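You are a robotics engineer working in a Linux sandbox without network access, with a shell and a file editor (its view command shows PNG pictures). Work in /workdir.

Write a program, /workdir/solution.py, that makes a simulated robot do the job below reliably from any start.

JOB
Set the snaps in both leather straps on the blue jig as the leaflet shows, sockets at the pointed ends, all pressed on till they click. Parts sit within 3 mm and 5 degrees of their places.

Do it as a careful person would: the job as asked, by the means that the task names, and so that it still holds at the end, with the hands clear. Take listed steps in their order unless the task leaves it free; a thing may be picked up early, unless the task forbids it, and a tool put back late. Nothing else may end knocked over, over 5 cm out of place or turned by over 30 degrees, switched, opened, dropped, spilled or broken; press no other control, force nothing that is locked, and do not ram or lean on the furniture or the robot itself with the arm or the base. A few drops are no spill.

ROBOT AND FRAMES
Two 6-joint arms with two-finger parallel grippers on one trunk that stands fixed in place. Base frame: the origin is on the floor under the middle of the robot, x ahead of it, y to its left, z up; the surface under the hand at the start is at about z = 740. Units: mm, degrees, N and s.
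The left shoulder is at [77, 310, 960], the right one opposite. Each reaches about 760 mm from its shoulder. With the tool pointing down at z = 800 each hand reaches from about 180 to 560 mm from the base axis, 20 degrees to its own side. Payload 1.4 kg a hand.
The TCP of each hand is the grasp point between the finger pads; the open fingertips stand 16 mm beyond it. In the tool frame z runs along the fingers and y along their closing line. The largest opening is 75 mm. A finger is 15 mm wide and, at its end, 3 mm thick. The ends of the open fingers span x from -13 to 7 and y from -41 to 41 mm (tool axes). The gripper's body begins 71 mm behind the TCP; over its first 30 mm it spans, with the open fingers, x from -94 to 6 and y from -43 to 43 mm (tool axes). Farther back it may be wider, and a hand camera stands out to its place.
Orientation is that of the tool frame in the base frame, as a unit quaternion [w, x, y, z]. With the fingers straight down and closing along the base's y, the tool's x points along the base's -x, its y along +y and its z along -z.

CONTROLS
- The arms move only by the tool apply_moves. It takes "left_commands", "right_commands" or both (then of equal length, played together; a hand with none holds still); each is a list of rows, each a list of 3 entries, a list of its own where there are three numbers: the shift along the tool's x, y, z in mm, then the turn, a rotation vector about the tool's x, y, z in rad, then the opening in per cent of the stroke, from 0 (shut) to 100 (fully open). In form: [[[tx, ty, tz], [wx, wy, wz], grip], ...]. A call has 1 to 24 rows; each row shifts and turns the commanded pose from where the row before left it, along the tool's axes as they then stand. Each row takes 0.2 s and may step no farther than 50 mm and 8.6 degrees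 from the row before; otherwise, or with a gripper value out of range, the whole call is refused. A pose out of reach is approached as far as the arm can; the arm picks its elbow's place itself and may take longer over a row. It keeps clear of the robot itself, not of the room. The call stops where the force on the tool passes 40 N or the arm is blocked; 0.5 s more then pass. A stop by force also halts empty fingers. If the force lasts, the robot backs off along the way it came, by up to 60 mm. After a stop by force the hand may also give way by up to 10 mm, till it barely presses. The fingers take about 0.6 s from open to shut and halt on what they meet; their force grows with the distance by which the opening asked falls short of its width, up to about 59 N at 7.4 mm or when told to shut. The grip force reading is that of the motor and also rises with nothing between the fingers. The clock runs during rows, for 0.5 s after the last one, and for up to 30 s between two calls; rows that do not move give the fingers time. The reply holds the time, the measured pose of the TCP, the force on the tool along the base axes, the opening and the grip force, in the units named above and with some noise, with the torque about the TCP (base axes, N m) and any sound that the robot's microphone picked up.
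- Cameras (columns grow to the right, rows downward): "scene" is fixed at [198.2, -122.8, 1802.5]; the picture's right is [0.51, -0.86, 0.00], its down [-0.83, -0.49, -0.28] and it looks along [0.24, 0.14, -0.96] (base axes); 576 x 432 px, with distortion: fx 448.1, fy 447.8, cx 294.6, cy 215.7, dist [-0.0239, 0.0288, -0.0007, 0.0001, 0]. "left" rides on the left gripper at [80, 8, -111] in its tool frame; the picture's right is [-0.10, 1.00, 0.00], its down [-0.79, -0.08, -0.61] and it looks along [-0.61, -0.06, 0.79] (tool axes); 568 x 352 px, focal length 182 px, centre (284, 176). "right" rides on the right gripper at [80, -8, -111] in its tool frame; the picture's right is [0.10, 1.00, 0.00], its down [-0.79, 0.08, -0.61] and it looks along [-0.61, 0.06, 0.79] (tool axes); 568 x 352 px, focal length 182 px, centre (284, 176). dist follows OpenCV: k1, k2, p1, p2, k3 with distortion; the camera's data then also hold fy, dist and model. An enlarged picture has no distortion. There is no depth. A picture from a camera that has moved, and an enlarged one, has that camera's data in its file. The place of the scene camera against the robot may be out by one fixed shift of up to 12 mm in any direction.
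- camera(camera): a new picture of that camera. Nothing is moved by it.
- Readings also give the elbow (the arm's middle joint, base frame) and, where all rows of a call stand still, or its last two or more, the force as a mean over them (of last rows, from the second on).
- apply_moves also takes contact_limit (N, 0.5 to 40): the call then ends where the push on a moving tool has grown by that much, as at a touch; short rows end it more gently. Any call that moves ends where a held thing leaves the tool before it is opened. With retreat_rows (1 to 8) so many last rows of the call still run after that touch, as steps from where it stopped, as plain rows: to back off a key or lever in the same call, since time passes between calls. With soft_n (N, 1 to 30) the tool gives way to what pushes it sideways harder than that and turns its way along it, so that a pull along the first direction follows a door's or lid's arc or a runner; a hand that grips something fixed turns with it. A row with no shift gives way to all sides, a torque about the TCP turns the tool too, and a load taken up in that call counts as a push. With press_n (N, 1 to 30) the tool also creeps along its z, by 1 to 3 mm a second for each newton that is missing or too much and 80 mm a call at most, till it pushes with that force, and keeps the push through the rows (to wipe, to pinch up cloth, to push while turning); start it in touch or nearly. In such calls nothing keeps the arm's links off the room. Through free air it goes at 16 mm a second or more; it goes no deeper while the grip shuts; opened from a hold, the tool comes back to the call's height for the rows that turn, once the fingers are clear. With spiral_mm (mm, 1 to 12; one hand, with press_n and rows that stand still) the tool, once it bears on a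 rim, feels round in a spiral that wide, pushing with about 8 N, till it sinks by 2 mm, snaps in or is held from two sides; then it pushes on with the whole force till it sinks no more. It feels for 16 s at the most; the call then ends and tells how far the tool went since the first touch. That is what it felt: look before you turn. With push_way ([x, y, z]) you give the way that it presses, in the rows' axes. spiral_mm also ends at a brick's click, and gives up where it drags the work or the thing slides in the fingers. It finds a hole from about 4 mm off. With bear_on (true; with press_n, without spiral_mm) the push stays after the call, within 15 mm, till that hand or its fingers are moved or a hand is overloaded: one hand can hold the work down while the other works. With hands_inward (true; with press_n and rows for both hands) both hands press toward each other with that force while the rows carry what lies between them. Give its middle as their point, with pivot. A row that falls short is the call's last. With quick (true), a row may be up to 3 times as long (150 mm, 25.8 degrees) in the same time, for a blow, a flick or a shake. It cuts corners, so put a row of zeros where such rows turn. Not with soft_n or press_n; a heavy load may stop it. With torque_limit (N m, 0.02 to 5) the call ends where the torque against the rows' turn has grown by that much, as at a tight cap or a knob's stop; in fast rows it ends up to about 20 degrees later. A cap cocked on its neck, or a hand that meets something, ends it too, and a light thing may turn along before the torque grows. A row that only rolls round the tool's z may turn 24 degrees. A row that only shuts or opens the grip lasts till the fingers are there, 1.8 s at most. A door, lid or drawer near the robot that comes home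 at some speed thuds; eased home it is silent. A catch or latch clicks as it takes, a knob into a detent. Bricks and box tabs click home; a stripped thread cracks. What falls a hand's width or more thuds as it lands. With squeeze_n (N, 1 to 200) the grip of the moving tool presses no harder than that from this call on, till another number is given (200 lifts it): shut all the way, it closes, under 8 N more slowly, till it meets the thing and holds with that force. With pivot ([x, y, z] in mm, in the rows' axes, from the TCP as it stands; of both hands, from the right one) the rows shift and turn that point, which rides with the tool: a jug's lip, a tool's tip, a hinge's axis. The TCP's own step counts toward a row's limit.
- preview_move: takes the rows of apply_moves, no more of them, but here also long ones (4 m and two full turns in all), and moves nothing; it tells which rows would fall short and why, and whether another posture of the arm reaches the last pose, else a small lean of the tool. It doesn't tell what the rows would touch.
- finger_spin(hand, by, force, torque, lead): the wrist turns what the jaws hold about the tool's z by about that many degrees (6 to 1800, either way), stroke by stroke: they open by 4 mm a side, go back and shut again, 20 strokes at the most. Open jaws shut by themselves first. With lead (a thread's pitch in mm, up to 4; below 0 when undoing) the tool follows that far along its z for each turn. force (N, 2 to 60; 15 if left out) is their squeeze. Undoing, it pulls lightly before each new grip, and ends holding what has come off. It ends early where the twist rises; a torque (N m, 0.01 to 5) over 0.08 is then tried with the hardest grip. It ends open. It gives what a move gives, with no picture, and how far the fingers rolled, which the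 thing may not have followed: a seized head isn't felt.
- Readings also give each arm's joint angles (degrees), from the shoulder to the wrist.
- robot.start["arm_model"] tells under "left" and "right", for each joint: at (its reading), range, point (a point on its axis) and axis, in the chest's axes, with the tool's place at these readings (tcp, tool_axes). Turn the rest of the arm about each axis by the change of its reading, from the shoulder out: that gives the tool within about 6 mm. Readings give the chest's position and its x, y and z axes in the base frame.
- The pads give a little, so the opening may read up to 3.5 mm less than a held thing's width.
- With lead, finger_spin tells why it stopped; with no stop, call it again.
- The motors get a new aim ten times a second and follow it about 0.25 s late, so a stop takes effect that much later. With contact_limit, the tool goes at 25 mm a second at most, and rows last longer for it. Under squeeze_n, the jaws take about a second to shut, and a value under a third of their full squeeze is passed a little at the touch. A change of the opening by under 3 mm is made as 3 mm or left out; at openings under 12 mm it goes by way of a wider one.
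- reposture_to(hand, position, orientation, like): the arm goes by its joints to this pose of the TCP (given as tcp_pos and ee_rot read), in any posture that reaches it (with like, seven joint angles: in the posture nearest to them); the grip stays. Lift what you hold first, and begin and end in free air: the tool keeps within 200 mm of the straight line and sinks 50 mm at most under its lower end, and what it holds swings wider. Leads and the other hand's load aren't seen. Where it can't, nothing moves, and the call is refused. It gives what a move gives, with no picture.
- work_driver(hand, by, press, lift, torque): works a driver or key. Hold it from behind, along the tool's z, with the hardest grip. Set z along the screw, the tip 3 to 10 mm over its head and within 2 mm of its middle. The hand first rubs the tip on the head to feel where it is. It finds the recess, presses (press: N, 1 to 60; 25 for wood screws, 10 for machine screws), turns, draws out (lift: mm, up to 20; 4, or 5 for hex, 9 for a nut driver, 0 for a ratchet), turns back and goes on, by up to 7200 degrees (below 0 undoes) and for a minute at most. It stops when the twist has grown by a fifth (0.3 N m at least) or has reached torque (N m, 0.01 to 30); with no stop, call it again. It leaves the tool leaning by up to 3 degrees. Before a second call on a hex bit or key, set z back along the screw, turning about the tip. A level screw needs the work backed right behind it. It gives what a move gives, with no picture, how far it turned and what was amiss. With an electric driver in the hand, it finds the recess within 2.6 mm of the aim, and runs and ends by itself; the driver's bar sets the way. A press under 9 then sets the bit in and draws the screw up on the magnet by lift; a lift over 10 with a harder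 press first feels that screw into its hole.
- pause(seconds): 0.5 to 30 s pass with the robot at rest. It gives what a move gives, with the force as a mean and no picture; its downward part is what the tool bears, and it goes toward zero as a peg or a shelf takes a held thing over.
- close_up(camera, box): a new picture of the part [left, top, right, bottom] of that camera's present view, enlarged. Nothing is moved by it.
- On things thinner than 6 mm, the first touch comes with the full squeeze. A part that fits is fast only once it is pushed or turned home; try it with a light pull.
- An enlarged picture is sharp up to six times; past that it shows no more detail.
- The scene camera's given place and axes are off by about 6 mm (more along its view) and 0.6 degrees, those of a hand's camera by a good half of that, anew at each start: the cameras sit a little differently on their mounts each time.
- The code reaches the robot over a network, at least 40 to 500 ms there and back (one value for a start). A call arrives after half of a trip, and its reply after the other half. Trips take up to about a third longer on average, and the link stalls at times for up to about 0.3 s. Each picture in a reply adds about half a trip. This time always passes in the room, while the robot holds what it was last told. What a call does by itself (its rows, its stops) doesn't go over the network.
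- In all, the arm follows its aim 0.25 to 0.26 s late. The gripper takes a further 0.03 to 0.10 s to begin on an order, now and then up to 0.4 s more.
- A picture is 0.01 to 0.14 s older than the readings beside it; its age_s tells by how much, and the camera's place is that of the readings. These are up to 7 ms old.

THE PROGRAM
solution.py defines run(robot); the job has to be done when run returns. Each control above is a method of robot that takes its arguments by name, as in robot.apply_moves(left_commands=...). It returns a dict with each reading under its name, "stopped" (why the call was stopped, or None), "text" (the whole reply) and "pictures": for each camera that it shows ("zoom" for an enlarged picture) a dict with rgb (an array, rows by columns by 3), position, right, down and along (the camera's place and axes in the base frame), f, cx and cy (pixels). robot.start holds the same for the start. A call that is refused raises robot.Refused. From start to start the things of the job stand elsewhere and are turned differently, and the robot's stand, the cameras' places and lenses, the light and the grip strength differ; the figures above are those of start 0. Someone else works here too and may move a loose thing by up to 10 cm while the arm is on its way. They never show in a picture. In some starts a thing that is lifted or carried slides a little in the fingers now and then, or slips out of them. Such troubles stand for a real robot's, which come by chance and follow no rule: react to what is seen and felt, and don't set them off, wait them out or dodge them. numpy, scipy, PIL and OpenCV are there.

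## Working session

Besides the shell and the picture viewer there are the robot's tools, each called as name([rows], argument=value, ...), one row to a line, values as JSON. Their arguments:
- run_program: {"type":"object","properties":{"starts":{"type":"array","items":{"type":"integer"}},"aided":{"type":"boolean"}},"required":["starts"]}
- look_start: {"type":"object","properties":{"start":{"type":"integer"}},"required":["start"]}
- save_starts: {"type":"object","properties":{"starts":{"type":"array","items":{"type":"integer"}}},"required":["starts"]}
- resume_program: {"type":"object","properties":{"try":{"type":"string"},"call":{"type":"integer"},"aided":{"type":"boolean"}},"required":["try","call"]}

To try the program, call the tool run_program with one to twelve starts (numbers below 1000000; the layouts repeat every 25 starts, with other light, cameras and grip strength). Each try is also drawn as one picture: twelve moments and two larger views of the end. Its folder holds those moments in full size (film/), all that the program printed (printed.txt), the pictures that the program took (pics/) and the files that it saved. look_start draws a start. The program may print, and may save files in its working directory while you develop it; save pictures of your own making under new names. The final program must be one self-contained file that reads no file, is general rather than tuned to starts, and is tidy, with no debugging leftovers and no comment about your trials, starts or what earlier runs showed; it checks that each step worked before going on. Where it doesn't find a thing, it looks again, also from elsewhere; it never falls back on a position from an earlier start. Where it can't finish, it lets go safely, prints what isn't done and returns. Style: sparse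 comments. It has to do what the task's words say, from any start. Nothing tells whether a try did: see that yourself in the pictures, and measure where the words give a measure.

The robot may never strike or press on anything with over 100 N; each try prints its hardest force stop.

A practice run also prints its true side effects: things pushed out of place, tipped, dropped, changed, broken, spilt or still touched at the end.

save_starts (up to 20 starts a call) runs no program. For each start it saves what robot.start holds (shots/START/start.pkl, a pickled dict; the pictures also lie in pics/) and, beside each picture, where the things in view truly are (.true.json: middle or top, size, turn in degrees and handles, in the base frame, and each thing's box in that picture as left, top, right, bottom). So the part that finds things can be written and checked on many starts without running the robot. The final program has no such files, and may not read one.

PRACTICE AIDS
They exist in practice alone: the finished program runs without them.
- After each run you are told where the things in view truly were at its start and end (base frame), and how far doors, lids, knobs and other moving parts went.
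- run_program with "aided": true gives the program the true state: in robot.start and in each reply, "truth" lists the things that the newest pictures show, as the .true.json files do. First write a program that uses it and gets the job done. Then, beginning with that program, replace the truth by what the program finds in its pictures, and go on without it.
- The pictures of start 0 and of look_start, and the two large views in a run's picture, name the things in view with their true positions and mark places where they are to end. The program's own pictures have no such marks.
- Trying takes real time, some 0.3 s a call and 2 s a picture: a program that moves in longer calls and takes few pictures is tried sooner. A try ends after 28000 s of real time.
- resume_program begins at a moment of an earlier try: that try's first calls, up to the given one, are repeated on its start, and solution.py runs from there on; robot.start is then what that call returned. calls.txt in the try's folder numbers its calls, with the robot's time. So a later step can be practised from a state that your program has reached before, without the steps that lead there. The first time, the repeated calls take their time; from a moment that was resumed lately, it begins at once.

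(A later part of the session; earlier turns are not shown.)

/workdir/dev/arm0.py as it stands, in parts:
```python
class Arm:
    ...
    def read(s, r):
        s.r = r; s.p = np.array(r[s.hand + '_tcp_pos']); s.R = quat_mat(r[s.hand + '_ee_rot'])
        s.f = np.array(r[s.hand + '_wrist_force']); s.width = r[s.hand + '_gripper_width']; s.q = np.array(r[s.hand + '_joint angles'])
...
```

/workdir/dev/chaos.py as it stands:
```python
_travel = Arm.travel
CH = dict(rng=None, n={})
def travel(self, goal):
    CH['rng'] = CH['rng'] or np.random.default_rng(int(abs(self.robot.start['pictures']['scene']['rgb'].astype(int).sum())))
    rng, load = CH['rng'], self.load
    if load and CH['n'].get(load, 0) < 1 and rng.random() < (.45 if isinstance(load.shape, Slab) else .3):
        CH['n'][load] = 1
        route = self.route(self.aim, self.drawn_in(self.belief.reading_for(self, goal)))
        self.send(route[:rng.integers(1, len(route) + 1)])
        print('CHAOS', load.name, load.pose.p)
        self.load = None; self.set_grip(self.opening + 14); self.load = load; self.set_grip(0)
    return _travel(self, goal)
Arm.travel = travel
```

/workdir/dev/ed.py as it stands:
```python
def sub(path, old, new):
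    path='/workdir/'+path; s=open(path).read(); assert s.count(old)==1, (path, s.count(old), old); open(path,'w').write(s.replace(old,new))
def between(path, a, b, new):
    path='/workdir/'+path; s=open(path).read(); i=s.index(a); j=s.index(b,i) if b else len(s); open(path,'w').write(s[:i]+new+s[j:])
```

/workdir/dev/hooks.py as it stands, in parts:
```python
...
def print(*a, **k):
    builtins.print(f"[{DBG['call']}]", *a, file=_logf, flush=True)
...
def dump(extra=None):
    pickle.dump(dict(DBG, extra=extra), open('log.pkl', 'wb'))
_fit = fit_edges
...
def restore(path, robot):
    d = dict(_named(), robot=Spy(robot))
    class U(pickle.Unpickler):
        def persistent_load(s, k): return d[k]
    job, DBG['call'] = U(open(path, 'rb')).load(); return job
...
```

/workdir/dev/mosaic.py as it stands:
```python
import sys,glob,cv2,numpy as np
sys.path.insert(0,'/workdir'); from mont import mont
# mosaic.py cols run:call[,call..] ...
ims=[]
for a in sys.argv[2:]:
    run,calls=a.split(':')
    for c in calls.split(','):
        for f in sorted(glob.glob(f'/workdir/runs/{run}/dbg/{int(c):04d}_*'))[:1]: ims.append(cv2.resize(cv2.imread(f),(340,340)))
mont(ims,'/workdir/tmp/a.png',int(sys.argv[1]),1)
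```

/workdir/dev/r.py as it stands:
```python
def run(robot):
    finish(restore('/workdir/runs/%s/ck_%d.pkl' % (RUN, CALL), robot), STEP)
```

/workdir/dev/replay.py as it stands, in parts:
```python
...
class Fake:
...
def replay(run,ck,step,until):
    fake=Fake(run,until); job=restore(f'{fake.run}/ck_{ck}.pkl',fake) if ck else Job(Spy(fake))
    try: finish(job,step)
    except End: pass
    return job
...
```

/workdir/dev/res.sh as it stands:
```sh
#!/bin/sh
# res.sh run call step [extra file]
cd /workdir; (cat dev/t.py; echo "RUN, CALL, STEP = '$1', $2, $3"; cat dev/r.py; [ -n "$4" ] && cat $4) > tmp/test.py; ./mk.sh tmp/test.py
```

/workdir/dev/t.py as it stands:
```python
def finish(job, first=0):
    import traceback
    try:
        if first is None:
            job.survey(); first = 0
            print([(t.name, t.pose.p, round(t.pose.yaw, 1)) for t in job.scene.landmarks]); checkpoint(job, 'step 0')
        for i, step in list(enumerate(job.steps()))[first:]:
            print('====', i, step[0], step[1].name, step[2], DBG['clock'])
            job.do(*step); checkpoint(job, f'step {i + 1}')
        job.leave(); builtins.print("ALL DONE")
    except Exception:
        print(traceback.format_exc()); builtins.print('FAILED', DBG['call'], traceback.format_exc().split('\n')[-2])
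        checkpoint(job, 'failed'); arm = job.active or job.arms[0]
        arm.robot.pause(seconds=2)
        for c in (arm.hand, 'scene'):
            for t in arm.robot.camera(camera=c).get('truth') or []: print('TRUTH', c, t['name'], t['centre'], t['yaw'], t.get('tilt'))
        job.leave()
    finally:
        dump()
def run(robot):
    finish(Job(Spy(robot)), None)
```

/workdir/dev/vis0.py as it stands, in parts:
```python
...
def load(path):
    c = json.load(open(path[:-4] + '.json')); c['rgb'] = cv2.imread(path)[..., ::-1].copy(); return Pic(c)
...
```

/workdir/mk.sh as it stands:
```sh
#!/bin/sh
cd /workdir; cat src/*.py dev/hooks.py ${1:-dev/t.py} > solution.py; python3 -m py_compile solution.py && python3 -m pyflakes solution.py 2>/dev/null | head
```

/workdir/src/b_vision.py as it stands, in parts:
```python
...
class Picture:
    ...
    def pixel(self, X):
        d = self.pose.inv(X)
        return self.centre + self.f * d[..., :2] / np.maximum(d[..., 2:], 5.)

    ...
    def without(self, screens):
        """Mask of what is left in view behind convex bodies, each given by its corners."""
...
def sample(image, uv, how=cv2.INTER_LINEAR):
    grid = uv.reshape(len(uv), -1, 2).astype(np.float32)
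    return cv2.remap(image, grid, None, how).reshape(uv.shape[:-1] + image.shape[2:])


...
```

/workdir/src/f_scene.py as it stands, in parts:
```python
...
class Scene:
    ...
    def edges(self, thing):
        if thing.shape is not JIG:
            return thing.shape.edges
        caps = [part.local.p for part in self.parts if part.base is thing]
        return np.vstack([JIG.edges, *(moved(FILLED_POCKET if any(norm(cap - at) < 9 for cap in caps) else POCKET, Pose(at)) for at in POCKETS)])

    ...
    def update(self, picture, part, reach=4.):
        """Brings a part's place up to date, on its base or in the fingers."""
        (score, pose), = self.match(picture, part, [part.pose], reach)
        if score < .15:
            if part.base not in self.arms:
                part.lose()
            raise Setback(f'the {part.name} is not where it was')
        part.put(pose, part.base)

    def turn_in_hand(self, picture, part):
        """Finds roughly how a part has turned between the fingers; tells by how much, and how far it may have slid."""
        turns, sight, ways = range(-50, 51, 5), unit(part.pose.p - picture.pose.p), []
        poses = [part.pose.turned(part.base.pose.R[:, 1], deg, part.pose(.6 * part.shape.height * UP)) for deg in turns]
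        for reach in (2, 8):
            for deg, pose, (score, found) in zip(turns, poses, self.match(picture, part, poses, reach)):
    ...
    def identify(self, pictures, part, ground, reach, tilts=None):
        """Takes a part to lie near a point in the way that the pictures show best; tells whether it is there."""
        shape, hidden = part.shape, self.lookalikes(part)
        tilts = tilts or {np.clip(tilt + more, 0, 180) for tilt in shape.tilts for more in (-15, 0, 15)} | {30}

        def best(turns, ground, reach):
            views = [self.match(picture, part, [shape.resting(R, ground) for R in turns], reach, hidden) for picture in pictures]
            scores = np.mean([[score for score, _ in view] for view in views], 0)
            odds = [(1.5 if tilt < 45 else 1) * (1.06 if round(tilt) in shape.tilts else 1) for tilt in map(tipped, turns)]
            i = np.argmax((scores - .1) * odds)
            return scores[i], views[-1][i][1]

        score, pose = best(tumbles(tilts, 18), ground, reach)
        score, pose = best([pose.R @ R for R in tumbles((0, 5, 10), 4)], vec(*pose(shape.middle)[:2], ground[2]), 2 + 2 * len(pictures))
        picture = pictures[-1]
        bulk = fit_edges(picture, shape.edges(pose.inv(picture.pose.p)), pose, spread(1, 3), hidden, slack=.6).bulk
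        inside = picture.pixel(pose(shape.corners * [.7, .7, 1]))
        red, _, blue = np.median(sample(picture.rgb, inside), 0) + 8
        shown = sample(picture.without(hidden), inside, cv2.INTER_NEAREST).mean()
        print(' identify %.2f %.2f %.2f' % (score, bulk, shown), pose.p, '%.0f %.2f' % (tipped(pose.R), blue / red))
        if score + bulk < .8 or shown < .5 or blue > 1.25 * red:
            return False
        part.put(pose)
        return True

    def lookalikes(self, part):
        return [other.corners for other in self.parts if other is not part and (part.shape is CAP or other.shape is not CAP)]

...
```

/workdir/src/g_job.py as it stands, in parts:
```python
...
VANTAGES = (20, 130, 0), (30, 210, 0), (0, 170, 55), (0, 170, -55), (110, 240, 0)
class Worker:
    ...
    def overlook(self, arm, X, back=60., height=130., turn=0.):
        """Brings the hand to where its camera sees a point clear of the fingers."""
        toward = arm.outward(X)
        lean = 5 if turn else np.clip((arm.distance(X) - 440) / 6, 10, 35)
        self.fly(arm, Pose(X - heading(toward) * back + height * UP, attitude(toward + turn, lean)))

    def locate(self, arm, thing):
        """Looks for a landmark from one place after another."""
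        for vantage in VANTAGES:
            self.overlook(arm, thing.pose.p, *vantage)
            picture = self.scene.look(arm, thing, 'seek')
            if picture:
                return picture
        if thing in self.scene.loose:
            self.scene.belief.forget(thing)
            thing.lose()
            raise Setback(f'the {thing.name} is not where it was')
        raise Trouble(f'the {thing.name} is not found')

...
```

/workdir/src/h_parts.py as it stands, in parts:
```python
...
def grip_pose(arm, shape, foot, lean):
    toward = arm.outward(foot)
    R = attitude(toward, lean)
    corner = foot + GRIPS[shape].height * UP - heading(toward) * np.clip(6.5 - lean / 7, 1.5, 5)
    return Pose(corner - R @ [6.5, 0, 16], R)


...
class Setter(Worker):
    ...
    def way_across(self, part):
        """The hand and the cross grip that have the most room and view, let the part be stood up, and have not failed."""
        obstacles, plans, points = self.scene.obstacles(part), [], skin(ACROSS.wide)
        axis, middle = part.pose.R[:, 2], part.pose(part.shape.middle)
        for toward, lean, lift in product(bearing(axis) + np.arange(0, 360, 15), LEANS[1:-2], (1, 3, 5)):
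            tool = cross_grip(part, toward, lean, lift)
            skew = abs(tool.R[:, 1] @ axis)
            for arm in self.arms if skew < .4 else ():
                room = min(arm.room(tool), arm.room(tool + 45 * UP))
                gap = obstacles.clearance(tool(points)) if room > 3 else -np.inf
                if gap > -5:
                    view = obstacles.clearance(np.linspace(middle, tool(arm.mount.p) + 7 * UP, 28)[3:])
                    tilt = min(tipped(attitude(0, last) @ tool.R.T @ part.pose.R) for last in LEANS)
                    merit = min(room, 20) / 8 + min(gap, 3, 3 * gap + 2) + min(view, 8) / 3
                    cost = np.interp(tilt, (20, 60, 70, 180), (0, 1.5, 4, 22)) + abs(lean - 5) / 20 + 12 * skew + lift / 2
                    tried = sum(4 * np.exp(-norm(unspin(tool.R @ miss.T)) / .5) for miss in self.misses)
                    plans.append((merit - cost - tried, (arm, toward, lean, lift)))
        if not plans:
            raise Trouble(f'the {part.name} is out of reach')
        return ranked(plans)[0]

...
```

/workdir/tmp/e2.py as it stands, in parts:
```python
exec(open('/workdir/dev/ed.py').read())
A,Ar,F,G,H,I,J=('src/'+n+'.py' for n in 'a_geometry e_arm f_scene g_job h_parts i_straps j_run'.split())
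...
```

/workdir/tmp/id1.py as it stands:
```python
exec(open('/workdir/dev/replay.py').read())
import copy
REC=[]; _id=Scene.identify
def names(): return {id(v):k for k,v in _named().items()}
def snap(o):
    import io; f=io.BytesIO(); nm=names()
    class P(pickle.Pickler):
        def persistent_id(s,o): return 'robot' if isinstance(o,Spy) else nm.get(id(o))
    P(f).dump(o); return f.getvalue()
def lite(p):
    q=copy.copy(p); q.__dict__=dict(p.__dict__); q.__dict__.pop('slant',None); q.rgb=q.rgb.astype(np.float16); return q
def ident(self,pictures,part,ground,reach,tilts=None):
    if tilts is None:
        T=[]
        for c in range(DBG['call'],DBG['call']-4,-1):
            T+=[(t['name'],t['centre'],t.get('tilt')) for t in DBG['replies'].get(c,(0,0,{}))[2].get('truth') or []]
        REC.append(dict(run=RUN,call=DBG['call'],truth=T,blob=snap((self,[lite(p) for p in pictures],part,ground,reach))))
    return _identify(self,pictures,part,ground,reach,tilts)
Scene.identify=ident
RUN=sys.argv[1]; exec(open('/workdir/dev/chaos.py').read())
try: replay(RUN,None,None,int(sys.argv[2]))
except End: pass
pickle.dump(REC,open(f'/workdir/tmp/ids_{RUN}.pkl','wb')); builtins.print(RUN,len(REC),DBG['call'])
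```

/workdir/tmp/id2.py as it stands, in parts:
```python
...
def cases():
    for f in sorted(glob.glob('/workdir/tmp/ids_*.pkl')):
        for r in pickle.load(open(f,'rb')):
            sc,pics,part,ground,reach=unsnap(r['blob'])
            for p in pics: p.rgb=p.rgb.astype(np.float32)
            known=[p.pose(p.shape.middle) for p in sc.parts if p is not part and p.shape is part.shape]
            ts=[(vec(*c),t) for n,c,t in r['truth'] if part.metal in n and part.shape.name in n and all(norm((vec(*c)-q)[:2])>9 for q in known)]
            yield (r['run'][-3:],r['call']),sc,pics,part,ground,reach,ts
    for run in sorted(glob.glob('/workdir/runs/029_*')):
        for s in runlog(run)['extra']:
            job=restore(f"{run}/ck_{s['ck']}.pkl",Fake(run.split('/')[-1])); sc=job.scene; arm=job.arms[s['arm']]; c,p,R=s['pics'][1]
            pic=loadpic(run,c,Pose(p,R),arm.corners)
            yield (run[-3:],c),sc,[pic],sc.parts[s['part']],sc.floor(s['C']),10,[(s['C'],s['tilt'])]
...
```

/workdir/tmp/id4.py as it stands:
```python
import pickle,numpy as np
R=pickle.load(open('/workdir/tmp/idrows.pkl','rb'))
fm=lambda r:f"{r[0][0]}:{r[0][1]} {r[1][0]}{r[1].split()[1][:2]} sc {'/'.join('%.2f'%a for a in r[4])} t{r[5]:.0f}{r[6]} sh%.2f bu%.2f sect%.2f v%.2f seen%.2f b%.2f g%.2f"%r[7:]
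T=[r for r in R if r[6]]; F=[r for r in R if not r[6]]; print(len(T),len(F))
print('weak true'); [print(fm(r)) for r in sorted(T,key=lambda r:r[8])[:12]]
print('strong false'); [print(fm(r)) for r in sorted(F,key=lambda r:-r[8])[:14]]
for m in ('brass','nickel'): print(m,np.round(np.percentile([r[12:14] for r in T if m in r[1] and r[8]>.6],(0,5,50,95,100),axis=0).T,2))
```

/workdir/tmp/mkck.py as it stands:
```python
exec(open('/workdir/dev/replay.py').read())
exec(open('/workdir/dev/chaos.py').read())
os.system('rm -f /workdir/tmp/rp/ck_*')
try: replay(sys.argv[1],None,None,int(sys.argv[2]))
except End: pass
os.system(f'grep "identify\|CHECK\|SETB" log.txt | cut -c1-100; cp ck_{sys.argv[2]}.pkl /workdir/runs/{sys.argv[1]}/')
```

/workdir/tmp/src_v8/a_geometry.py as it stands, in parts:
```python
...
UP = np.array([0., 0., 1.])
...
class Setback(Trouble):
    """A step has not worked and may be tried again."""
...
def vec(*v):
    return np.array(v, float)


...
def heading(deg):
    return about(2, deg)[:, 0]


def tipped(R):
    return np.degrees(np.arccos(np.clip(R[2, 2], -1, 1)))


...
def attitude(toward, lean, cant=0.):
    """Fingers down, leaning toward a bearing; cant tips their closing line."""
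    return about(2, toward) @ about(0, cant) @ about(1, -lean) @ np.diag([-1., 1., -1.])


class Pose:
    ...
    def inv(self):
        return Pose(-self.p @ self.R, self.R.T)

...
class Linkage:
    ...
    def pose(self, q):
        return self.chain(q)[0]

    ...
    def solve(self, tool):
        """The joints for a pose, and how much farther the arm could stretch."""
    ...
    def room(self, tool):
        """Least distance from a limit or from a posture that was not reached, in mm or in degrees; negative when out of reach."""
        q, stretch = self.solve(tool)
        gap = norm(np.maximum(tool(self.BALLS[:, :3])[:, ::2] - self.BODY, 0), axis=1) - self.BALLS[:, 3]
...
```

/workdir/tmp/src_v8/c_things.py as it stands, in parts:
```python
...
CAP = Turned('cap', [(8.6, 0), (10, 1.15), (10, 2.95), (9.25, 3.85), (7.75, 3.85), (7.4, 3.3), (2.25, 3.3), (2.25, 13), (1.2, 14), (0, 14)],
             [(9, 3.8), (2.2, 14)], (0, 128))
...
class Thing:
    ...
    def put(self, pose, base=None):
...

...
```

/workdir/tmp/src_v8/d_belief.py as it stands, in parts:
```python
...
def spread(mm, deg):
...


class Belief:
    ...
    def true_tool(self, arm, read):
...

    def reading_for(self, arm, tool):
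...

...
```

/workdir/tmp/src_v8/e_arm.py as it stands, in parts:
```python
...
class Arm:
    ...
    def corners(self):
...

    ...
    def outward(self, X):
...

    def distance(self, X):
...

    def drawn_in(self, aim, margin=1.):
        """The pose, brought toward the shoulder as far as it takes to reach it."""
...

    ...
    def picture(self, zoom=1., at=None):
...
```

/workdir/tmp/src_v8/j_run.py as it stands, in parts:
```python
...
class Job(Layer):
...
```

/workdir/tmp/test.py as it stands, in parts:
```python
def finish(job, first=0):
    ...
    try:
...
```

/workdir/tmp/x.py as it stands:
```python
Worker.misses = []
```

resume_program(try="035_start141", call=111, aided=true)

```text
start 141: the program ran to its end; ended at 237 s after 58 calls; force stops 0; side effects: none; picture: runs/036_start141/film.png
truly, at the start (base frame, mm): snap jig middle [499.0, -37.0, 751.0], turned 7.0 degrees; brass snap cap middle [515.0, 310.0, 767.0], turned -79.0 degrees; brass snap cap middle [524.0, 261.0, 767.0], turned -79.0 degrees; brass snap cap middle [534.0, 212.0, 767.0], turned -79.0 degrees; brass snap cap middle [543.0, 163.0, 767.0], turned -79.0 degrees; brown leather strap middle [676.0, 4.0, 756.0], turned -90.0 degrees; nickel snap cap middle [499.0, -176.0, 767.0], turned -115.0 degrees; nickel snap cap middle [478.0, -222.0, 767.0], turned -115.0 degrees; nickel snap cap middle [457.0, -267.0, 767.0], turned -115.0 degrees; nickel snap cap middle [435.0, -312.0, 767.0], turned -115.0 degrees; black leather strap middle [740.0, 4.0, 756.0], turned -90.0 degrees; brass snap socket middle [585.0, 222.0, 763.0], turned -79.0 degrees; brass snap socket middle [566.0, 320.0, 763.0], turned -79.0 degrees; brass snap stud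 middle [594.0, 172.0, 764.0], turned -79.0 degrees; brass snap stud middle [575.0, 271.0, 764.0], turned -79.0 degrees; nickel snap socket middle [504.0, -289.0, 763.0], turned -115.0 degrees
truly, at the end (base frame, mm): snap jig middle [499.0, -37.0, 751.0], turned 7.0 degrees; brass snap cap middle [515.0, 310.0, 767.0], turned -79.0 degrees; brass snap cap middle [696.0, 218.0, 747.0], turned 147.0 degrees; brass snap cap middle [453.0, -18.0, 759.0], turned -106.0 degrees; brass snap cap middle [411.0, -24.0, 759.0], turned -105.0 degrees; brown leather strap middle [676.0, 4.0, 756.0], turned -90.0 degrees; nickel snap cap middle [499.0, -176.0, 767.0], turned -115.0 degrees; nickel snap cap middle [478.0, -222.0, 767.0], turned -115.0 degrees; nickel snap cap middle [457.0, -267.0, 767.0], turned -115.0 degrees; nickel snap cap middle [435.0, -312.0, 767.0], turned -115.0 degrees; black leather strap middle [740.0, 4.0, 756.0], turned -90.0 degrees; brass snap socket middle [584.0, 222.0, 763.0], turned -77.0 degrees; brass snap socket middle [566.0, 320.0, 763.0], turned -79.0 degrees; brass snap stud middle [594.0, 172.0, 764.0], turned -79.0 degrees; brass snap stud middle [575.0, 271.0, 764.0], turned -79.0 degrees; nickel snap socket middle [504.0, -289.0, 763.0], turned -115.0 degrees
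FAILED 165 <run_path>.Trouble: the brass cap is out of reach
```

```bash
cd /workdir && grep "identify\|glimpse\|SETB\|across\|pick" runs/036_start141/log.txt | cut -c1-100 | tail -22; cat > tmp/q1.py <<'EOF'
exec(open('/workdir/dev/replay.py').read())
job=restore('/workdir/runs/036_start141/ck_165.pkl',Fake('036_start141'))
for arm in job.arms:
    for x in (600,640,680,700,720,740):
        X=vec(x,218,740); best=[]
        for lean in range(0,76,4):
            t=grip_pose(arm,CAP,X,lean); best.append((round(arm.room(t)),lean,round(arm.linkage.solve(t)[1])))
        builtins.print(arm.hand,x,round(arm.distance(X)),max(best),[b for b in best if b[0]>3][:1])
    break
EOF
python3 tmp/q1.py
```

```text
[139]  identify 0.25 0.77 1.00 [565.62  11.81 766.56] 104 1.90
[139]  glimpse [494.37  33.51 748.49]
[140]  identify 0.28 0.53 1.00 [497.67  18.85 749.97] 122 0.54
[143]  identify 0.29 0.43 1.00 [500.75  28.07 766.23] 118 0.62
[146]  glimpse [514.72 268.26 760.25]
[147]  identify 0.20 0.35 1.00 [514.72 266.18 759.76] 0 0.62
[147]  glimpse [525.86 219.19 760.25]
[148]  identify 0.19 0.37 1.00 [522.62 219.08 761.25] 10 0.60
[148]  glimpse [576.34 232.12 760.25]
[149]  identify 0.34 0.57 0.07 [569.49 231.36 770.6 ] 135 0.33
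[149]  glimpse [566.9  268.39 760.25]
[150]  identify 0.19 0.50 0.00 [565.52 276.35 762.3 ] 134 0.29
[153]  glimpse [675.2  223.85 748.49]
[154]  identify 0.35 0.66 1.00 [682.3  224.19 740.  ] 0 0.35
[157]  identify 0.18 0.00 0.00 [682.3  224.19 740.  ] 0 1.02
[157]  glimpse [651.25 120.1  748.49]
[158]  identify 0.26 0.37 1.00 [658.86 119.3  751.05] 137 1.05
[161]  glimpse [518.17  22.35 748.49]
[162]  identify 0.28 0.59 1.00 [499.95  33.63 772.03] 124 0.67
[165]  identify 0.31 0.59 1.00 [490.8   17.5  749.86] 123 0.50
    arm, *way = self.way_across(part)
  File "solution.py", line 1395, in way_across
left 600 546 (80, 36, 98) [(8, 16, 12)]
left 640 586 (81, 44, 91) [(4, 24, 7)]
left 680 625 (72, 52, 80) [(16, 36, 19)]
left 700 645 (68, 56, 73) [(12, 40, 16)]
left 720 665 (62, 60, 65) [(8, 44, 12)]
left 740 685 (53, 68, 63) [(18, 52, 21)]
```

```bash
cd /workdir && cat > tmp/id5.py <<'EOF'
exec(open('/workdir/tmp/id1.py').read().split("RUN=sys.argv[1]")[0])
RUN='036_start141'
fake=Fake(RUN,165); job=restore('/workdir/runs/035_start141/ck_111.pkl',fake); Worker.misses=[]
try: finish(job,2)
except End: pass
pickle.dump(REC,open(f'/workdir/tmp/ids_{RUN}x.pkl','wb')); builtins.print(len(REC))
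EOF
python3 tmp/id5.py 2>&1 | tail -2
sed -i "s/yield (r\['run'\]\[-3:\],r\['call'\])/yield (r['run'][2]+r['run'][-3:],r['call'])/" tmp/id2.py
time ( python3 tmp/id2.py make 0 & (sleep 2; python3 tmp/id2.py make 1); wait )
cat > tmp/id3.py <<'EOF'
exec(open('/workdir/tmp/id2.py').read())
B={**pickle.load(open('/workdir/tmp/idbest0.pkl','rb')),**pickle.load(open('/workdir/tmp/idbest1.pkl','rb'))}
rows=[]
for key,sc,pics,part,ground,reach,ts in cases():
    s,p,R=B[key][-1]; pose=Pose(p,R); pic=pics[-1]; shape=part.shape; hidden=sc.lookalikes(part)
    mid=pose(shape.middle); tt=[t for c,t in ts if norm(c-mid)<25]
    bulk=_fit(pic,shape.edges(pose.inv(pic.pose.p)),pose,spread(1,3),hidden,slack=.6).bulk
    inside=pic.pixel(pose(shape.corners*[.7,.7,1])); own=sample(pic.without(hidden),inside,0)>0
    r,g,b=(sample(pic.rgb,inside)+8).T
    like=(b<.6*g)&(g>.6*r) if part.metal=='brass' else (b>.7*r)&(b<1.2*r)
    rows.append((key,part.name,tt[:1],np.mean([a for a,_,_ in B[key]]),tipped(R),bulk,own.mean(),like.mean(),(like&own).mean()))
pickle.dump(rows,open('/workdir/tmp/idrows.pkl','wb'))
fm=lambda r:f"{r[0][0]}:{r[0][1]} {r[1][0]}{r[1].split()[1][:2]} {r[2]} sc%.2f t%.0f bu%.2f own%.2f like%.2f both%.2f"%r[3:]
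T=[r for r in rows if r[2]]; F=[r for r in rows if not r[2]]; P=builtins.print
P('weak true'); [P(fm(r)) for r in sorted(T,key=lambda r:r[8])[:16]]
P('strong false'); [P(fm(r)) for r in sorted(F,key=lambda r:-r[8]*(r[3]+r[5]>.6))[:12]]
EOF
python3 tmp/id3.py
```

```text
FAILED 165 Trouble: the brass cap is out of reach
24
weak true
5134:653 bst [24] sc0.00 t113 bu0.00 own0.00 like0.00 both0.00
6141:157 bca [0] sc0.18 t0 bu0.00 own0.00 like0.00 both0.00
rt8:328 bca [0] sc0.47 t0 bu0.81 own1.00 like0.10 both0.10
5131:402 bca [127] sc0.21 t128 bu0.90 own0.33 like0.88 both0.31
t13:199 bca [128] sc0.20 t118 bu0.63 own1.00 like0.42 both0.42
rt0:93 bca [128] sc0.27 t109 bu0.53 own1.00 like0.48 both0.48
rt3:262 bso [0] sc0.51 t0 bu0.85 own1.00 like0.59 both0.59
rt0:321 bso [180] sc0.51 t180 bu0.74 own1.00 like0.64 both0.64
5131:383 bca [127] sc0.25 t128 bu0.93 own0.79 like0.98 both0.77
rt0:117 bso [0] sc0.52 t0 bu0.93 own1.00 like0.80 both0.80
rt0:317 bso [180] sc0.55 t180 bu0.90 own1.00 like0.80 both0.80
t13:362 bso [0] sc0.52 t0 bu0.93 own1.00 like0.80 both0.80
rt8:99 bso [0] sc0.50 t0 bu0.93 own1.00 like0.80 both0.80
rt8:250 bst [0] sc0.49 t0 bu0.97 own1.00 like0.80 both0.80
rt0:49 bst [0] sc0.55 t0 bu0.97 own1.00 like0.81 both0.81
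rt3:74 bst [0] sc0.45 t0 bu0.87 own1.00 like0.81 both0.81
strong false
5141:121 bca [] sc0.39 t143 bu0.64 own0.31 like0.94 both0.31
5131:355 bca [] sc0.20 t109 bu0.51 own1.00 like0.17 both0.17
5131:398 bca [] sc0.20 t109 bu0.48 own1.00 like0.17 both0.17
5131:311 bca [] sc0.21 t113 bu0.53 own1.00 like0.09 both0.09
5131:315 bca [] sc0.18 t148 bu0.42 own1.00 like0.03 both0.03
5134:649 bst [] sc0.24 t143 bu0.52 own1.00 like0.03 both0.03
5128:108 bca [] sc0.31 t118 bu0.73 own1.00 like0.00 both0.00
5131:314 bca [] sc0.16 t7 bu0.40 own1.00 like0.09 both0.09
5131:353 bca [] sc0.18 t10 bu0.39 own1.00 like0.08 both0.08
5131:354 bca [] sc0.18 t116 bu0.43 own0.95 like0.00 both0.00
5131:367 bca [] sc0.18 t10 bu0.36 own1.00 like0.08 both0.08
5131:379 bca [] sc0.18 t10 bu0.37 own1.00 like0.08 both0.08
real	1m22.018s
user	2m38.019s
sys	0m1.684s
```

```bash
cd /workdir && cat > tmp/ed1.py <<'EOF'
exec(open('/workdir/dev/ed.py').read())
between('src/f_scene.py', "        red, _, blue = np.median(sample(picture.rgb", "        part.put(pose)\n        return True\n\n    def lookalikes", '''        red, green, blue = sample(picture.rgb, inside).T + 8
        alike = (blue < .6 * green) & (green > .6 * red) if part.metal == 'brass' else abs(blue / red - .95) < .25
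        metal = np.mean(alike * sample(picture.without(hidden), inside, cv2.INTER_NEAREST))
        print(' identify %.2f %.2f %.2f' % (score, bulk, metal), pose.p, '%.0f' % tipped(pose.R))
        if score + bulk < .8 or metal < .4:
            return False
''')
between('src/g_job.py', "        toward = arm.outward(X)\n        lean = 5 if turn", "    def locate", '''        toward, far = arm.outward(X), np.clip((arm.distance(X) - 440) / 6, 0, 35)
        R = attitude(toward + turn * (1 - far / 35), max(far, 5 if turn else 10))
        self.fly(arm, Pose(X - heading(toward) * back + height * UP, R))

''')
EOF
python3 tmp/ed1.py; cat > tmp/q1.py <<'EOF'
exec(open('/workdir/dev/replay.py').read())
job=restore('/workdir/runs/036_start141/ck_165.pkl',Fake('036_start141')); arm=job.arms[0]
def fly(arm,goal):
    g=arm.belief.true_tool(arm,arm.drawn_in(arm.belief.reading_for(arm,goal))); d=(g*arm.mount).inv(X); size,c,f=arm.view
    builtins.print('%4.0f %s r%.0f |'%(norm(d),(f*d[:2]/d[2]).round(),arm.room(g)),end='')
job.fly=fly
for x in (250,400,500,560,620,700,780):
    X=vec(x,218,740); builtins.print(x,end=' ')
    for v in (VANTAGES[0],VANTAGES[2],(10,110,50),(10,110,-50)): job.overlook(arm,X,*v)
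    builtins.print()
EOF
python3 tmp/q1.py
```

```text
250  259 [  2. -64.] r27 | 292 [  1. -81.] r30 | 239 [ -4. -58.] r28 | 239 [  8. -59.] r28 |
400  259 [  2. -64.] r44 | 292 [  1. -81.] r26 | 239 [ -4. -58.] r40 | 239 [  8. -59.] r40 |
500  259 [  2. -64.] r33 | 292 [  1. -81.] r12 | 239 [ -4. -58.] r26 | 239 [  8. -59.] r26 |
560  258 [  2. -66.] r22 | 290 [ -4. -87.] r1 | 235 [ -3. -66.] r19 | 235 [  6. -67.] r19 |
620  249 [  0. -83.] r7 | 290 [ -8. -94.] r2 | 228 [ -3. -80.] r1 | 228 [  4. -80.] r2 |
700  246 [ -1. -97.] r1 | 285 [  -2. -113.] r2 | 228 [ -1. -87.] r1 | 228 [  0. -87.] r1 |
780  305 [  3. -61.] r1 | 340 [  2. -77.] r1 | 289 [  3. -52.] r1 | 289 [  3. -52.] r1 |
```

```bash
cd /workdir && sed -i 's/LEANS\[1:-2\]/LEANS[1:]/' src/h_parts.py && dev/res.sh 035_start141 111 2 tmp/x.py
```

```text
(no output)
```

resume_program(try="035_start141", call=111, aided=true)

```text
start 141: the program ran to its end; ended at 1628 s after 841 calls; force stops 0; side effects: none; picture: runs/037_start141/film.png
truly, at the start (base frame, mm): snap jig middle [499.0, -37.0, 751.0], turned 7.0 degrees; brass snap cap middle [515.0, 310.0, 767.0], turned -79.0 degrees; brass snap cap middle [524.0, 261.0, 767.0], turned -79.0 degrees; brass snap cap middle [534.0, 212.0, 767.0], turned -79.0 degrees; brass snap cap middle [543.0, 163.0, 767.0], turned -79.0 degrees; brown leather strap middle [676.0, 4.0, 756.0], turned -90.0 degrees; nickel snap cap middle [499.0, -176.0, 767.0], turned -115.0 degrees; nickel snap cap middle [478.0, -222.0, 767.0], turned -115.0 degrees; nickel snap cap middle [457.0, -267.0, 767.0], turned -115.0 degrees; nickel snap cap middle [435.0, -312.0, 767.0], turned -115.0 degrees; black leather strap middle [740.0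, 4.0, 756.0], turned -90.0 degrees; brass snap socket middle [585.0, 222.0, 763.0], turned -79.0 degrees; brass snap socket middle [566.0, 320.0, 763.0], turned -79.0 degrees; brass snap stud middle [594.0, 172.0, 764.0], turned -79.0 degrees; brass snap stud middle [575.0, 271.0, 764.0], turned -79.0 degrees; nickel snap socket middle [504.0, -289.0, 763.0], turned -115.0 degrees
truly, at the end (base frame, mm): snap jig middle [499.0, -37.0, 751.0], turned 7.0 degrees; brass snap cap middle [453.0, -19.0, 759.0], turned -107.0 degrees; brown leather strap middle [487.0, -14.0, 758.0], turned 7.0 degrees; nickel snap cap middle [460.0, -73.0, 759.0], turned -99.0 degrees; nickel snap cap middle [546.0, -61.0, 759.0], turned -100.0 degrees; nickel snap cap middle [588.0, -56.0, 759.0], turned -98.0 degrees; black leather strap middle [494.0, -69.0, 758.0], turned 8.0 degrees; brass snap socket middle [411.0, -24.0, 764.0], turned -110.0 degrees; brass snap socket middle [453.0, -19.0, 764.0], turned -120.0 degrees; brass snap stud middle [539.0, -8.0, 764.0], turned -100.0 degrees; brass snap stud middle [580.0, -3.0, 764.0], turned -96.0 degrees; nickel snap socket middle [460.0, -73.0, 764.0], turned -82.0 degrees; nickel snap socket middle [418.0, -78.0, 764.0], turned -94.0 degrees; nickel snap stud middle [588.0, -56.0, 764.0], turned -86.0 degrees; nickel snap stud middle [546.0, -61.0, 764.0], turned -85.0 degrees; nickel parts board middle [491.0, -256.0, 752.0], turned -115.0 degrees
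ALL DONE
```

```bash
cd /workdir && grep "identify\|SETB\|across\|landing\| shut\|on table\| at " runs/037_start141/log.txt | cut -c1-100 | sed -n '20,50p'; echo "Worker.misses = []" > tmp/x.py; cat >> tmp/x.py <<'EOF'
def finish(job, first, _f=finish):
    steps = job.steps()[:first + 1]; job.steps = lambda: steps
    Job.steps = lambda self: steps; del job.steps
    _f(job, first)
EOF
dev/res.sh 035_start128 320 2 tmp/x.py
```

```text
[170]  at [ 0.6   0.04 -0.53]
[171]  shut 0.0
[172] SETBACK the brass cap does not sit in the fingers
[177]  identify 0.44 0.87 0.99 [707.04 221.91 740.  ] 0
[180]  identify 0.45 0.93 0.99 [708.05 220.39 740.  ] 0
[180] across left [np.float64(0.0), 44, 1] 0.0
[188]  at [-0.05 -0.22  0.87]
[189]  shut 2.9
[191] landing [ 410. -150.  740.] 0 44 0 0.5455580209130513
[196]  on table [0.26 1.78 0.5 ]
[204]  identify 0.49 0.94 1.00 [ 406.59 -142.37  740.  ] 0
[207]  identify 0.48 0.93 1.00 [ 406.93 -142.33  740.  ] 0
[220]  at [-0.78  0.72  0.45]
[221]  shut 3.4
[251]  identify 0.37 0.85 0.98 [532.38  -3.85 752.64] 0
[265]  at [ 0.62 -0.39  0.39]
[266]  shut 3.4
[291]  identify 0.38 0.75 0.97 [574.43   2.64 752.65] 0
[303]  at [ 1.5  -0.12 -0.55]
[304]  shut 3.1
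[329]  identify 0.37 0.85 1.00 [411.59 -74.76 752.47] 0
[342]  at [ 0.48 -0.11  0.46]
[343]  shut 3.4
[366]  identify 0.37 0.85 1.00 [453.72 -69.43 752.45] 0
[375]  at [ 0.99 -0.73 -0.7 ]
[376]  shut 3.4
[400]  identify 0.34 0.82 1.00 [538.33 -57.82 752.52] 0
[410]  at [-0.86  0.29 -0.46]
[411]  shut 3.1
[439]  identify 0.32 0.80 1.00 [580.28 -52.32 752.54] 0
[455] pinch at [ 0.44 -0.62 -1.72] [-0.61  0.33 -0.29]
```

resume_program(try="035_start128", call=320, aided=true)

```text
start 128: the program ran to its end; ended at 730 s after 90 calls; force stops 0; side effects: none; picture: runs/038_start128/film.png
truly, at the start (base frame, mm): snap jig middle [439.0, 5.0, 751.0], turned -17.0 degrees; brass snap cap middle [497.0, 354.0, 767.0], turned -108.0 degrees; brass snap cap middle [482.0, 306.0, 767.0], turned -108.0 degrees; brass snap cap middle [466.0, 259.0, 767.0], turned -108.0 degrees; brass snap cap middle [451.0, 211.0, 767.0], turned -108.0 degrees; brown leather strap middle [626.0, 4.0, 756.0], turned -90.0 degrees; nickel snap cap middle [474.0, -146.0, 767.0], turned -85.0 degrees; nickel snap cap middle [479.0, -196.0, 767.0], turned -85.0 degrees; nickel snap cap middle [483.0, -245.0, 767.0], turned -85.0 degrees; nickel snap cap middle [487.0, -295.0, 767.0], turned -85.0 degrees; black leather strap middle [690.0, 4.0, 756.0], turned -90.0 degrees; brass snap socket middle [516.0, 243.0, 763.0], turned -108.0 degrees; brass snap socket middle [547.0, 338.0, 763.0], turned -108.0 degrees; brass snap stud middle [501.0, 195.0, 764.0], turned -108.0 degrees; brass snap stud middle [531.0, 290.0, 764.0], turned -108.0 degrees; nickel snap socket middle [535.0, -241.0, 763.0], turned -85.0 degrees
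truly, at the end (base frame, mm): snap jig middle [439.0, 5.0, 751.0], turned -17.0 degrees; brass snap cap middle [497.0, 354.0, 767.0], turned -108.0 degrees; brass snap cap middle [487.0, 15.0, 759.0], turned -79.0 degrees; brass snap cap middle [405.0, 41.0, 759.0], turned -139.0 degrees; brass snap cap middle [365.0, 53.0, 759.0], turned -124.0 degrees; brown leather strap middle [626.0, 4.0, 756.0], turned -90.0 degrees; nickel snap cap middle [474.0, -146.0, 767.0], turned -85.0 degrees; nickel snap cap middle [479.0, -196.0, 767.0], turned -85.0 degrees; nickel snap cap middle [483.0, -245.0, 767.0], turned -85.0 degrees; nickel snap cap middle [487.0, -295.0, 767.0], turned -85.0 degrees; black leather strap middle [690.0, 4.0, 756.0], turned -90.0 degrees; brass snap socket middle [516.0, 243.0, 763.0], turned -108.0 degrees; brass snap socket middle [547.0, 338.0, 763.0], turned -108.0 degrees; brass snap stud middle [501.0, 195.0, 764.0], turned -108.0 degrees; brass snap stud middle [531.0, 290.0, 764.0], turned -108.0 degrees; nickel snap socket middle [535.0, -241.0, 763.0], turned -85.0 degrees
ALL DONE
```

```bash
cd /workdir && sed -n '/^\[157\]/,/^\[172\]/p' runs/037_start141/log.txt | cut -c1-120; grep "identify\|SETB\|across\|landing\| shut\|on table\| at \|table" runs/038_start128/log.txt | cut -c1-100 | head -30; python3 - <<'EOF'
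import pickle
D=pickle.load(open('/workdir/runs/037_start141/log.pkl','rb'))
for c in range(157,178):
    n,k,r=D['replies'][c]
    print(c,n[:5],[t['centre'] for t in r.get('truth') or [] if 'brass snap cap' in t['name'] and t['centre'][0]>650], r.get('left_tcp_pos'))
EOF
```

```text
[326]  identify 0.41 0.92 0.93 [503.14  70.58 749.71] 128
[329]  identify 0.37 0.93 0.87 [503.15  70.68 749.71] 128
[329] across right [np.float64(73.83530151717913), 32, 1] 127.82985518716684
[338] SETBACK the brass cap is not where it was
[344]  identify 0.31 0.57 0.85 [500.32  67.82 750.03] 119
[347]  identify 0.42 0.91 0.97 [503.36  70.35 749.71] 128
[347] across left [np.float64(-106.16469848282087), -4, 1] 127.82985518716684
[356]  at [ 0.31 -2.35  0.8 ]
[357]  shut 18.2
[359] landing [410. 125. 740.] 0 48 0 76.66548316038478
[366]  on table [ 0.48  0.2  -0.72]
[373]  identify 0.45 0.89 1.00 [400.47 129.91 740.  ] 0
[376]  identify 0.46 0.93 0.99 [400.55 129.98 740.  ] 0
[384]  table 0.993016165573863 739.7891917983417
[388]  at [-0.45 -0.2   0.44]
[389]  shut 3.1
[408]  identify 0.39 0.84 1.00 [483.55  11.11 752.65] 0
157 apply [[696.0, 218.0, 747.0]] [690.2, 218.6, 777.8]
158 apply [[696.0, 218.0, 747.0]] [694.4, 218.0, 785.5]
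159 close [[696.0, 218.0, 747.0]] None
160 apply [[696.0, 218.0, 747.0]] [698.4, 217.5, 770.5]
161 apply [[696.0, 218.0, 747.0]] [697.3, 219.1, 769.8]
162 apply [[696.0, 218.0, 747.0]] [695.4, 218.8, 763.4]
163 apply [[696.0, 218.0, 747.0]] [693.5, 218.8, 767.0]
164 close [[696.0, 218.0, 747.0]] None
165 apply [[696.0, 218.0, 747.0]] [694.3, 219.1, 773.1]
166 apply [[696.0, 218.0, 747.0]] [693.1, 219.3, 768.6]
167 close [[696.0, 218.0, 747.0]] None
168 apply [[696.0, 218.0, 747.0]] [697.1, 219.1, 781.0]
169 apply [[696.0, 218.0, 747.0]] [691.9, 219.5, 770.4]
170 close [[696.0, 218.0, 747.0]] None
171 apply [[714.0, 214.0, 747.0]] [690.7, 220.2, 768.2]
172 apply [[714.0, 214.0, 747.0]] [689.9, 219.7, 767.8]
173 apply [[714.0, 214.0, 747.0]] [688.8, 220.2, 818.8]
174 apply [[714.0, 214.0, 747.0]] [670.3, 223.1, 881.7]
175 camer [[714.0, 214.0, 747.0]] None
176 close [[714.0, 214.0, 747.0]] None
177 close [[714.0, 214.0, 747.0]] None
```

```bash
cd /workdir && python3 - <<'EOF'
exec(open('/workdir/dev/ed.py').read())
sub('src/f_scene.py', '''            raise Setback(f'the {part.name} is not where it was')
        part.put(pose, part.base)
''', '''            raise Setback(f'the {part.name} is not where it was')
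        if not part.base:
            # A flat view tells a loose part's level rather than its distance.
            sight = pose.p - picture.pose.p
            weighted = sight * [1, 1, 16]
            pose += sight * ((part.pose.p - pose.p) @ weighted) / (sight @ weighted)
        part.put(pose, part.base)
''')
EOF
sed -n '/^\[329\]/,/^\[338\]/p' runs/038_start128/log.txt | cut -c1-120; python3 dev/mosaic.py 4 038_start128:329,335,338,347,352,358;  dev/res.sh 035_start131 542 3 tmp/x.py
```

```text
[329]  identify 0.37 0.93 0.87 [503.15  70.68 749.71] 128
[329]  lies [ 0.77 61.51 -2.98] 127.82985518716684
[329] across right [np.float64(73.83530151717913), 32, 1] 127.82985518716684
[329] pick brass cap right 32.0
[332]    reg r jig seek True 0.81/0.92 [ 0.74 -0.34 -0.09 -0.09  0.16  0.02]
[332]    reg r board aside True 0.96/0.99 [-0.02 -0.05  0.07 -0.05 -0.04 -0.08]
[334]    settle 2.5 1 [ 1.58 -0.46  0.24] room 33
[334]    settle 2.5 0 [ 1.58 -0.46  0.24] room 33
[335]    measure brass cap [ 1.44 -0.15 -0.19] tilt -0.7 score 0.17 bulk 0.63
[337]    settle 1.8 2 [-1.31 -0.37 -1.84] room 33
[338] SETBACK the brass cap is not where it was
```

View /workdir/tmp/a.png

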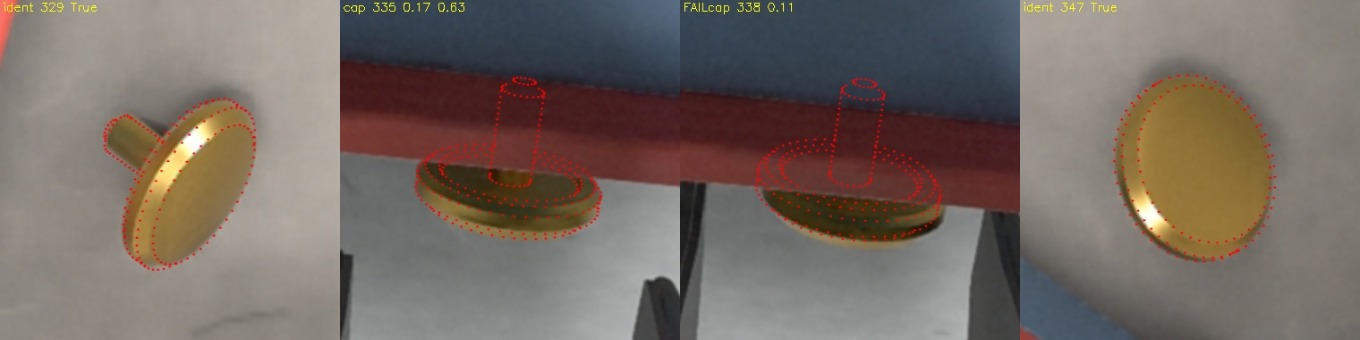

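resume_program(try="035_start131", call=542, aided=true)

```text
start 131: the program ran to its end; ended at 947 s after 101 calls; force stops 0; side effects: none; picture: runs/039_start131/film.png
truly, at the start (base frame, mm): snap jig middle [489.0, -41.0, 751.0], turned -5.0 degrees; brass snap cap middle [446.0, 217.0, 767.0], turned -52.0 degrees; brass snap cap middle [477.0, 178.0, 767.0], turned -52.0 degrees; brass snap cap middle [508.0, 138.0, 767.0], turned -52.0 degrees; brass snap cap middle [539.0, 99.0, 767.0], turned -52.0 degrees; brown leather strap middle [682.0, -64.0, 756.0], turned -86.0 degrees; nickel snap cap middle [453.0, -242.0, 767.0], turned -83.0 degrees; nickel snap cap middle [459.0, -292.0, 767.0], turned -83.0 degrees; nickel snap cap middle [465.0, -342.0, 767.0], turned -83.0 degrees; nickel snap cap middle [471.0, -391.0, 767.0], turned -83.0 degrees; black leather strap middle [746.0, -60.0, 756.0], turned -86.0 degrees; brass snap socket middle [549.0, 170.0, 763.0], turned -52.0 degrees; brass snap socket middle [487.0, 249.0, 763.0], turned -52.0 degrees; brass snap stud middle [580.0, 131.0, 764.0], turned -52.0 degrees; brass snap stud middle [518.0, 210.0, 764.0], turned -52.0 degrees; nickel snap socket middle [517.0, -335.0, 763.0], turned -83.0 degrees
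truly, at the end (base frame, mm): snap jig middle [489.0, -41.0, 751.0], turned -5.0 degrees; brass snap cap middle [575.0, -24.0, 759.0], turned 108.0 degrees; brass snap cap middle [533.0, -21.0, 759.0], turned -89.0 degrees; brass snap cap middle [448.0, -13.0, 759.0], turned -71.0 degrees; brass snap cap middle [406.0, -11.0, 759.0], turned -62.0 degrees; brown leather strap middle [682.0, -64.0, 756.0], turned -86.0 degrees; nickel snap cap middle [453.0, -242.0, 767.0], turned -83.0 degrees; nickel snap cap middle [459.0, -292.0, 767.0], turned -83.0 degrees; nickel snap cap middle [465.0, -342.0, 767.0], turned -83.0 degrees; nickel snap cap middle [471.0, -391.0, 767.0], turned -83.0 degrees; black leather strap middle [746.0, -60.0, 756.0], turned -86.0 degrees; brass snap socket middle [553.0, 168.0, 765.0], turned -53.0 degrees; brass snap socket middle [493.0, 245.0, 763.0], turned -51.0 degrees; brass snap stud middle [586.0, 128.0, 764.0], turned -52.0 degrees; brass snap stud middle [524.0, 206.0, 764.0], turned -51.0 degrees; nickel snap socket middle [517.0, -335.0, 763.0], turned -83.0 degrees
ALL DONE
```

```bash
cd /workdir && python3 - <<'EOF'
exec(open('/workdir/dev/ed.py').read())
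sub('src/h_parts.py', "axis, middle = part.pose.R[:, 2], part.pose(part.shape.middle)", "axis, base = part.pose.R[:, 2], vec(*part.pose(part.shape.middle)[:2], part.corners[:, 2].min() + 2)")
sub('src/h_parts.py', "np.linspace(middle, tool(arm.mount.p) + 7 * UP, 28)[3:])", "np.linspace(base, tool(arm.mount.p) + 7 * UP, 28)[3:])")
sub('src/h_parts.py', "min(view, 8) / 3", "min(view, 6) / 2")
EOF
grep "identify\|SETB\|across\|landing\| shut\|on table\| at \|table" runs/039_start131/log.txt | cut -c1-100 | head -30; python3 tmp/mkck.py 035_start134 43 2>/dev/null | tail -2; dev/res.sh 035_start134 658 13 tmp/x.py; python3 - <<'EOF'
import sys; sys.argv=['x']
exec(open('/workdir/dev/replay.py').read())
job=restore('/workdir/runs/035_start134/ck_658.pkl',Fake('035_start134'))
for p in job.scene.parts:
    if p.base is None: builtins.print(p.name,p.pose.p,p.astray)
EOF
```

```text
[547]  identify 0.18 0.37 0.09 [507.25 148.65 760.96] 10
[548]  identify 0.31 0.69 0.03 [546.01 183.64 771.36] 143
[549]  identify 0.20 0.49 0.17 [533.49 114.29 769.68] 109
[553]  identify 0.22 0.50 0.01 [503.32 147.23 771.34] 143
[554]  identify 0.17 0.37 0.03 [534.45 109.87 760.22] 5
[555]  identify 0.42 0.71 0.34 [569.41 141.54 771.65] 146
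[556]  identify 0.36 0.69 0.17 [509.65 214.33 769.5 ] 119
[560]  identify 0.23 0.47 0.17 [507.55 154.26 769.23] 128
[561]  identify 0.21 0.44 0.26 [538.42 115.74 770.01] 134
[562]  identify 0.30 0.65 0.02 [548.24 185.07 770.57] 138
[563]  identify 0.29 0.89 0.88 [560.55 164.28 761.19] 128
[566]  identify 0.27 0.88 0.88 [560.64 164.49 761.19] 128
[566] across left [np.float64(321.3353015171791), 24, 1] 127.82985518716684
[569] SETBACK the brass cap is not where it was
[574]  identify 0.18 0.42 0.08 [506.69 148.38 762.23] 19
[575]  identify 0.28 0.73 0.06 [549.49 182.58 763.31] 143
[579]  identify 0.22 0.56 0.00 [508.   145.94 771.34] 143
[580]  identify 0.21 0.51 0.01 [537.21 108.25 771.34] 143
[581]  identify 0.32 0.90 0.93 [560.53 164.32 761.19] 128
[584]  identify 0.26 0.80 0.84 [560.43 164.39 761.19] 128
[584] across left [np.float64(321.3353015171791), 36, 1] 127.82985518716684
[592]  at [-0.98  0.77 -1.97]
[593]  shut 18.3
[595] landing [250. 125. 740.] 45 -44 0.7769767969948589 48.06460295916283
[603]  on table [ 5.98 -3.14 11.23]
[610]  identify 0.39 0.92 1.00 [271.57 127.57 740.  ] 0
[613]  identify 0.37 0.91 1.00 [272.8  125.74 740.  ] 0
[621]  table 0.6497602522348416 741.9609242467867
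[625]  at [-0.21 -0.42  0.54]
[626]  shut 3.4
[43] SETBACK the brass cap has slipped out
[43] CHECKPOINT find 72.2
brass stud [571.93  22.63 748.61] False
```

```bash
cd /workdir && sed -n '/^\[595\]/,/^\[605\]/p' runs/039_start131/log.txt | cut -c1-220; grep -h "landing\|on table" runs/03[2-9]*/log.txt | grep -A1 landing | cut -c1-90 | grep -v "^--"
```

```text
[595] landing [250. 125. 740.] 45 -44 0.7769767969948589 48.06460295916283
[598]    reg l board seek False 0.00/0.00 [0. 0. 0. 0. 0. 0.]
[602]    settle 3 4 [ 0.97 -0.94  3.5 ] room 17
[602]    settle 3 0 [ 0.97 -0.94  3.5 ] room 17
[603]  on table [ 5.98 -3.14 11.23]
[605] CHECKPOINT find 887.1
[665] landing [ 410. -100.  740.] 0 36 0 1.2799217030187666
[670]  on table [ 0.4   0.47 -0.69]
[714] landing [ 410. -100.  740.] 0 48 0 14.459961766049384
[719]  on table [-2.56 -3.02 -5.94]
[64] landing [250. 150. 740.] 45 -36 3.872297363132816 2.1468577289609816
[69]  on table [-4.69 -1.15  6.47]
[433] landing [ 370. -100.  740.] 0 12 0 1.6998982561586522
[438]  on table [ 1.77 -0.78  2.39]
[672] landing [ 370. -150.  740.] 0 48 0 51.261422050024954
[678]  on table [ 0.92  0.64 -1.85]
[732] landing [390. -75. 740.] 0 12 0.554630219747196 1.8894708899742312
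[737]  on table [-0.15 -0.72  2.14]
[474] landing [410. 125. 740.] 0 8 0.0944344660437082 1.9357123302868515
[479]  on table [ 0.37 -0.64  1.46]
[164] landing [390. -75. 740.] 0 8 0 1.574652286320952
[169]  on table [ 0.72 -1.54  0.6 ]
[607] landing [390. -75. 740.] 0 16 0 0.8812735634545058
[612]  on table [-0.87  1.33  1.65]
[75] landing [ 410. -150.  740.] 0 48 0 86.86900906473095
[80]  on table [ 0.29 -1.25  1.17]
[352] landing [ 410. -150.  740.] 0 48 0 96.04604031020172
[358]  on table [-0.12  0.38 -2.53]
[389] landing [ 410. -150.  740.] 0 48 0 76.76649394935083
[397]  on table [4.28 2.54 2.98]
[536] landing [ 410. -150.  740.] 0 48 0 81.27774666661502
[546]  on table [ 1.44  0.14 -0.69]
[191] landing [ 410. -150.  740.] 0 44 0 0.5455580209130513
[196]  on table [0.26 1.78 0.5 ]
[359] landing [410. 125. 740.] 0 48 0 76.66548316038478
[366]  on table [ 0.48  0.2  -0.72]
[595] landing [250. 125. 740.] 45 -44 0.7769767969948589 48.06460295916283
[603]  on table [ 5.98 -3.14 11.23]
```

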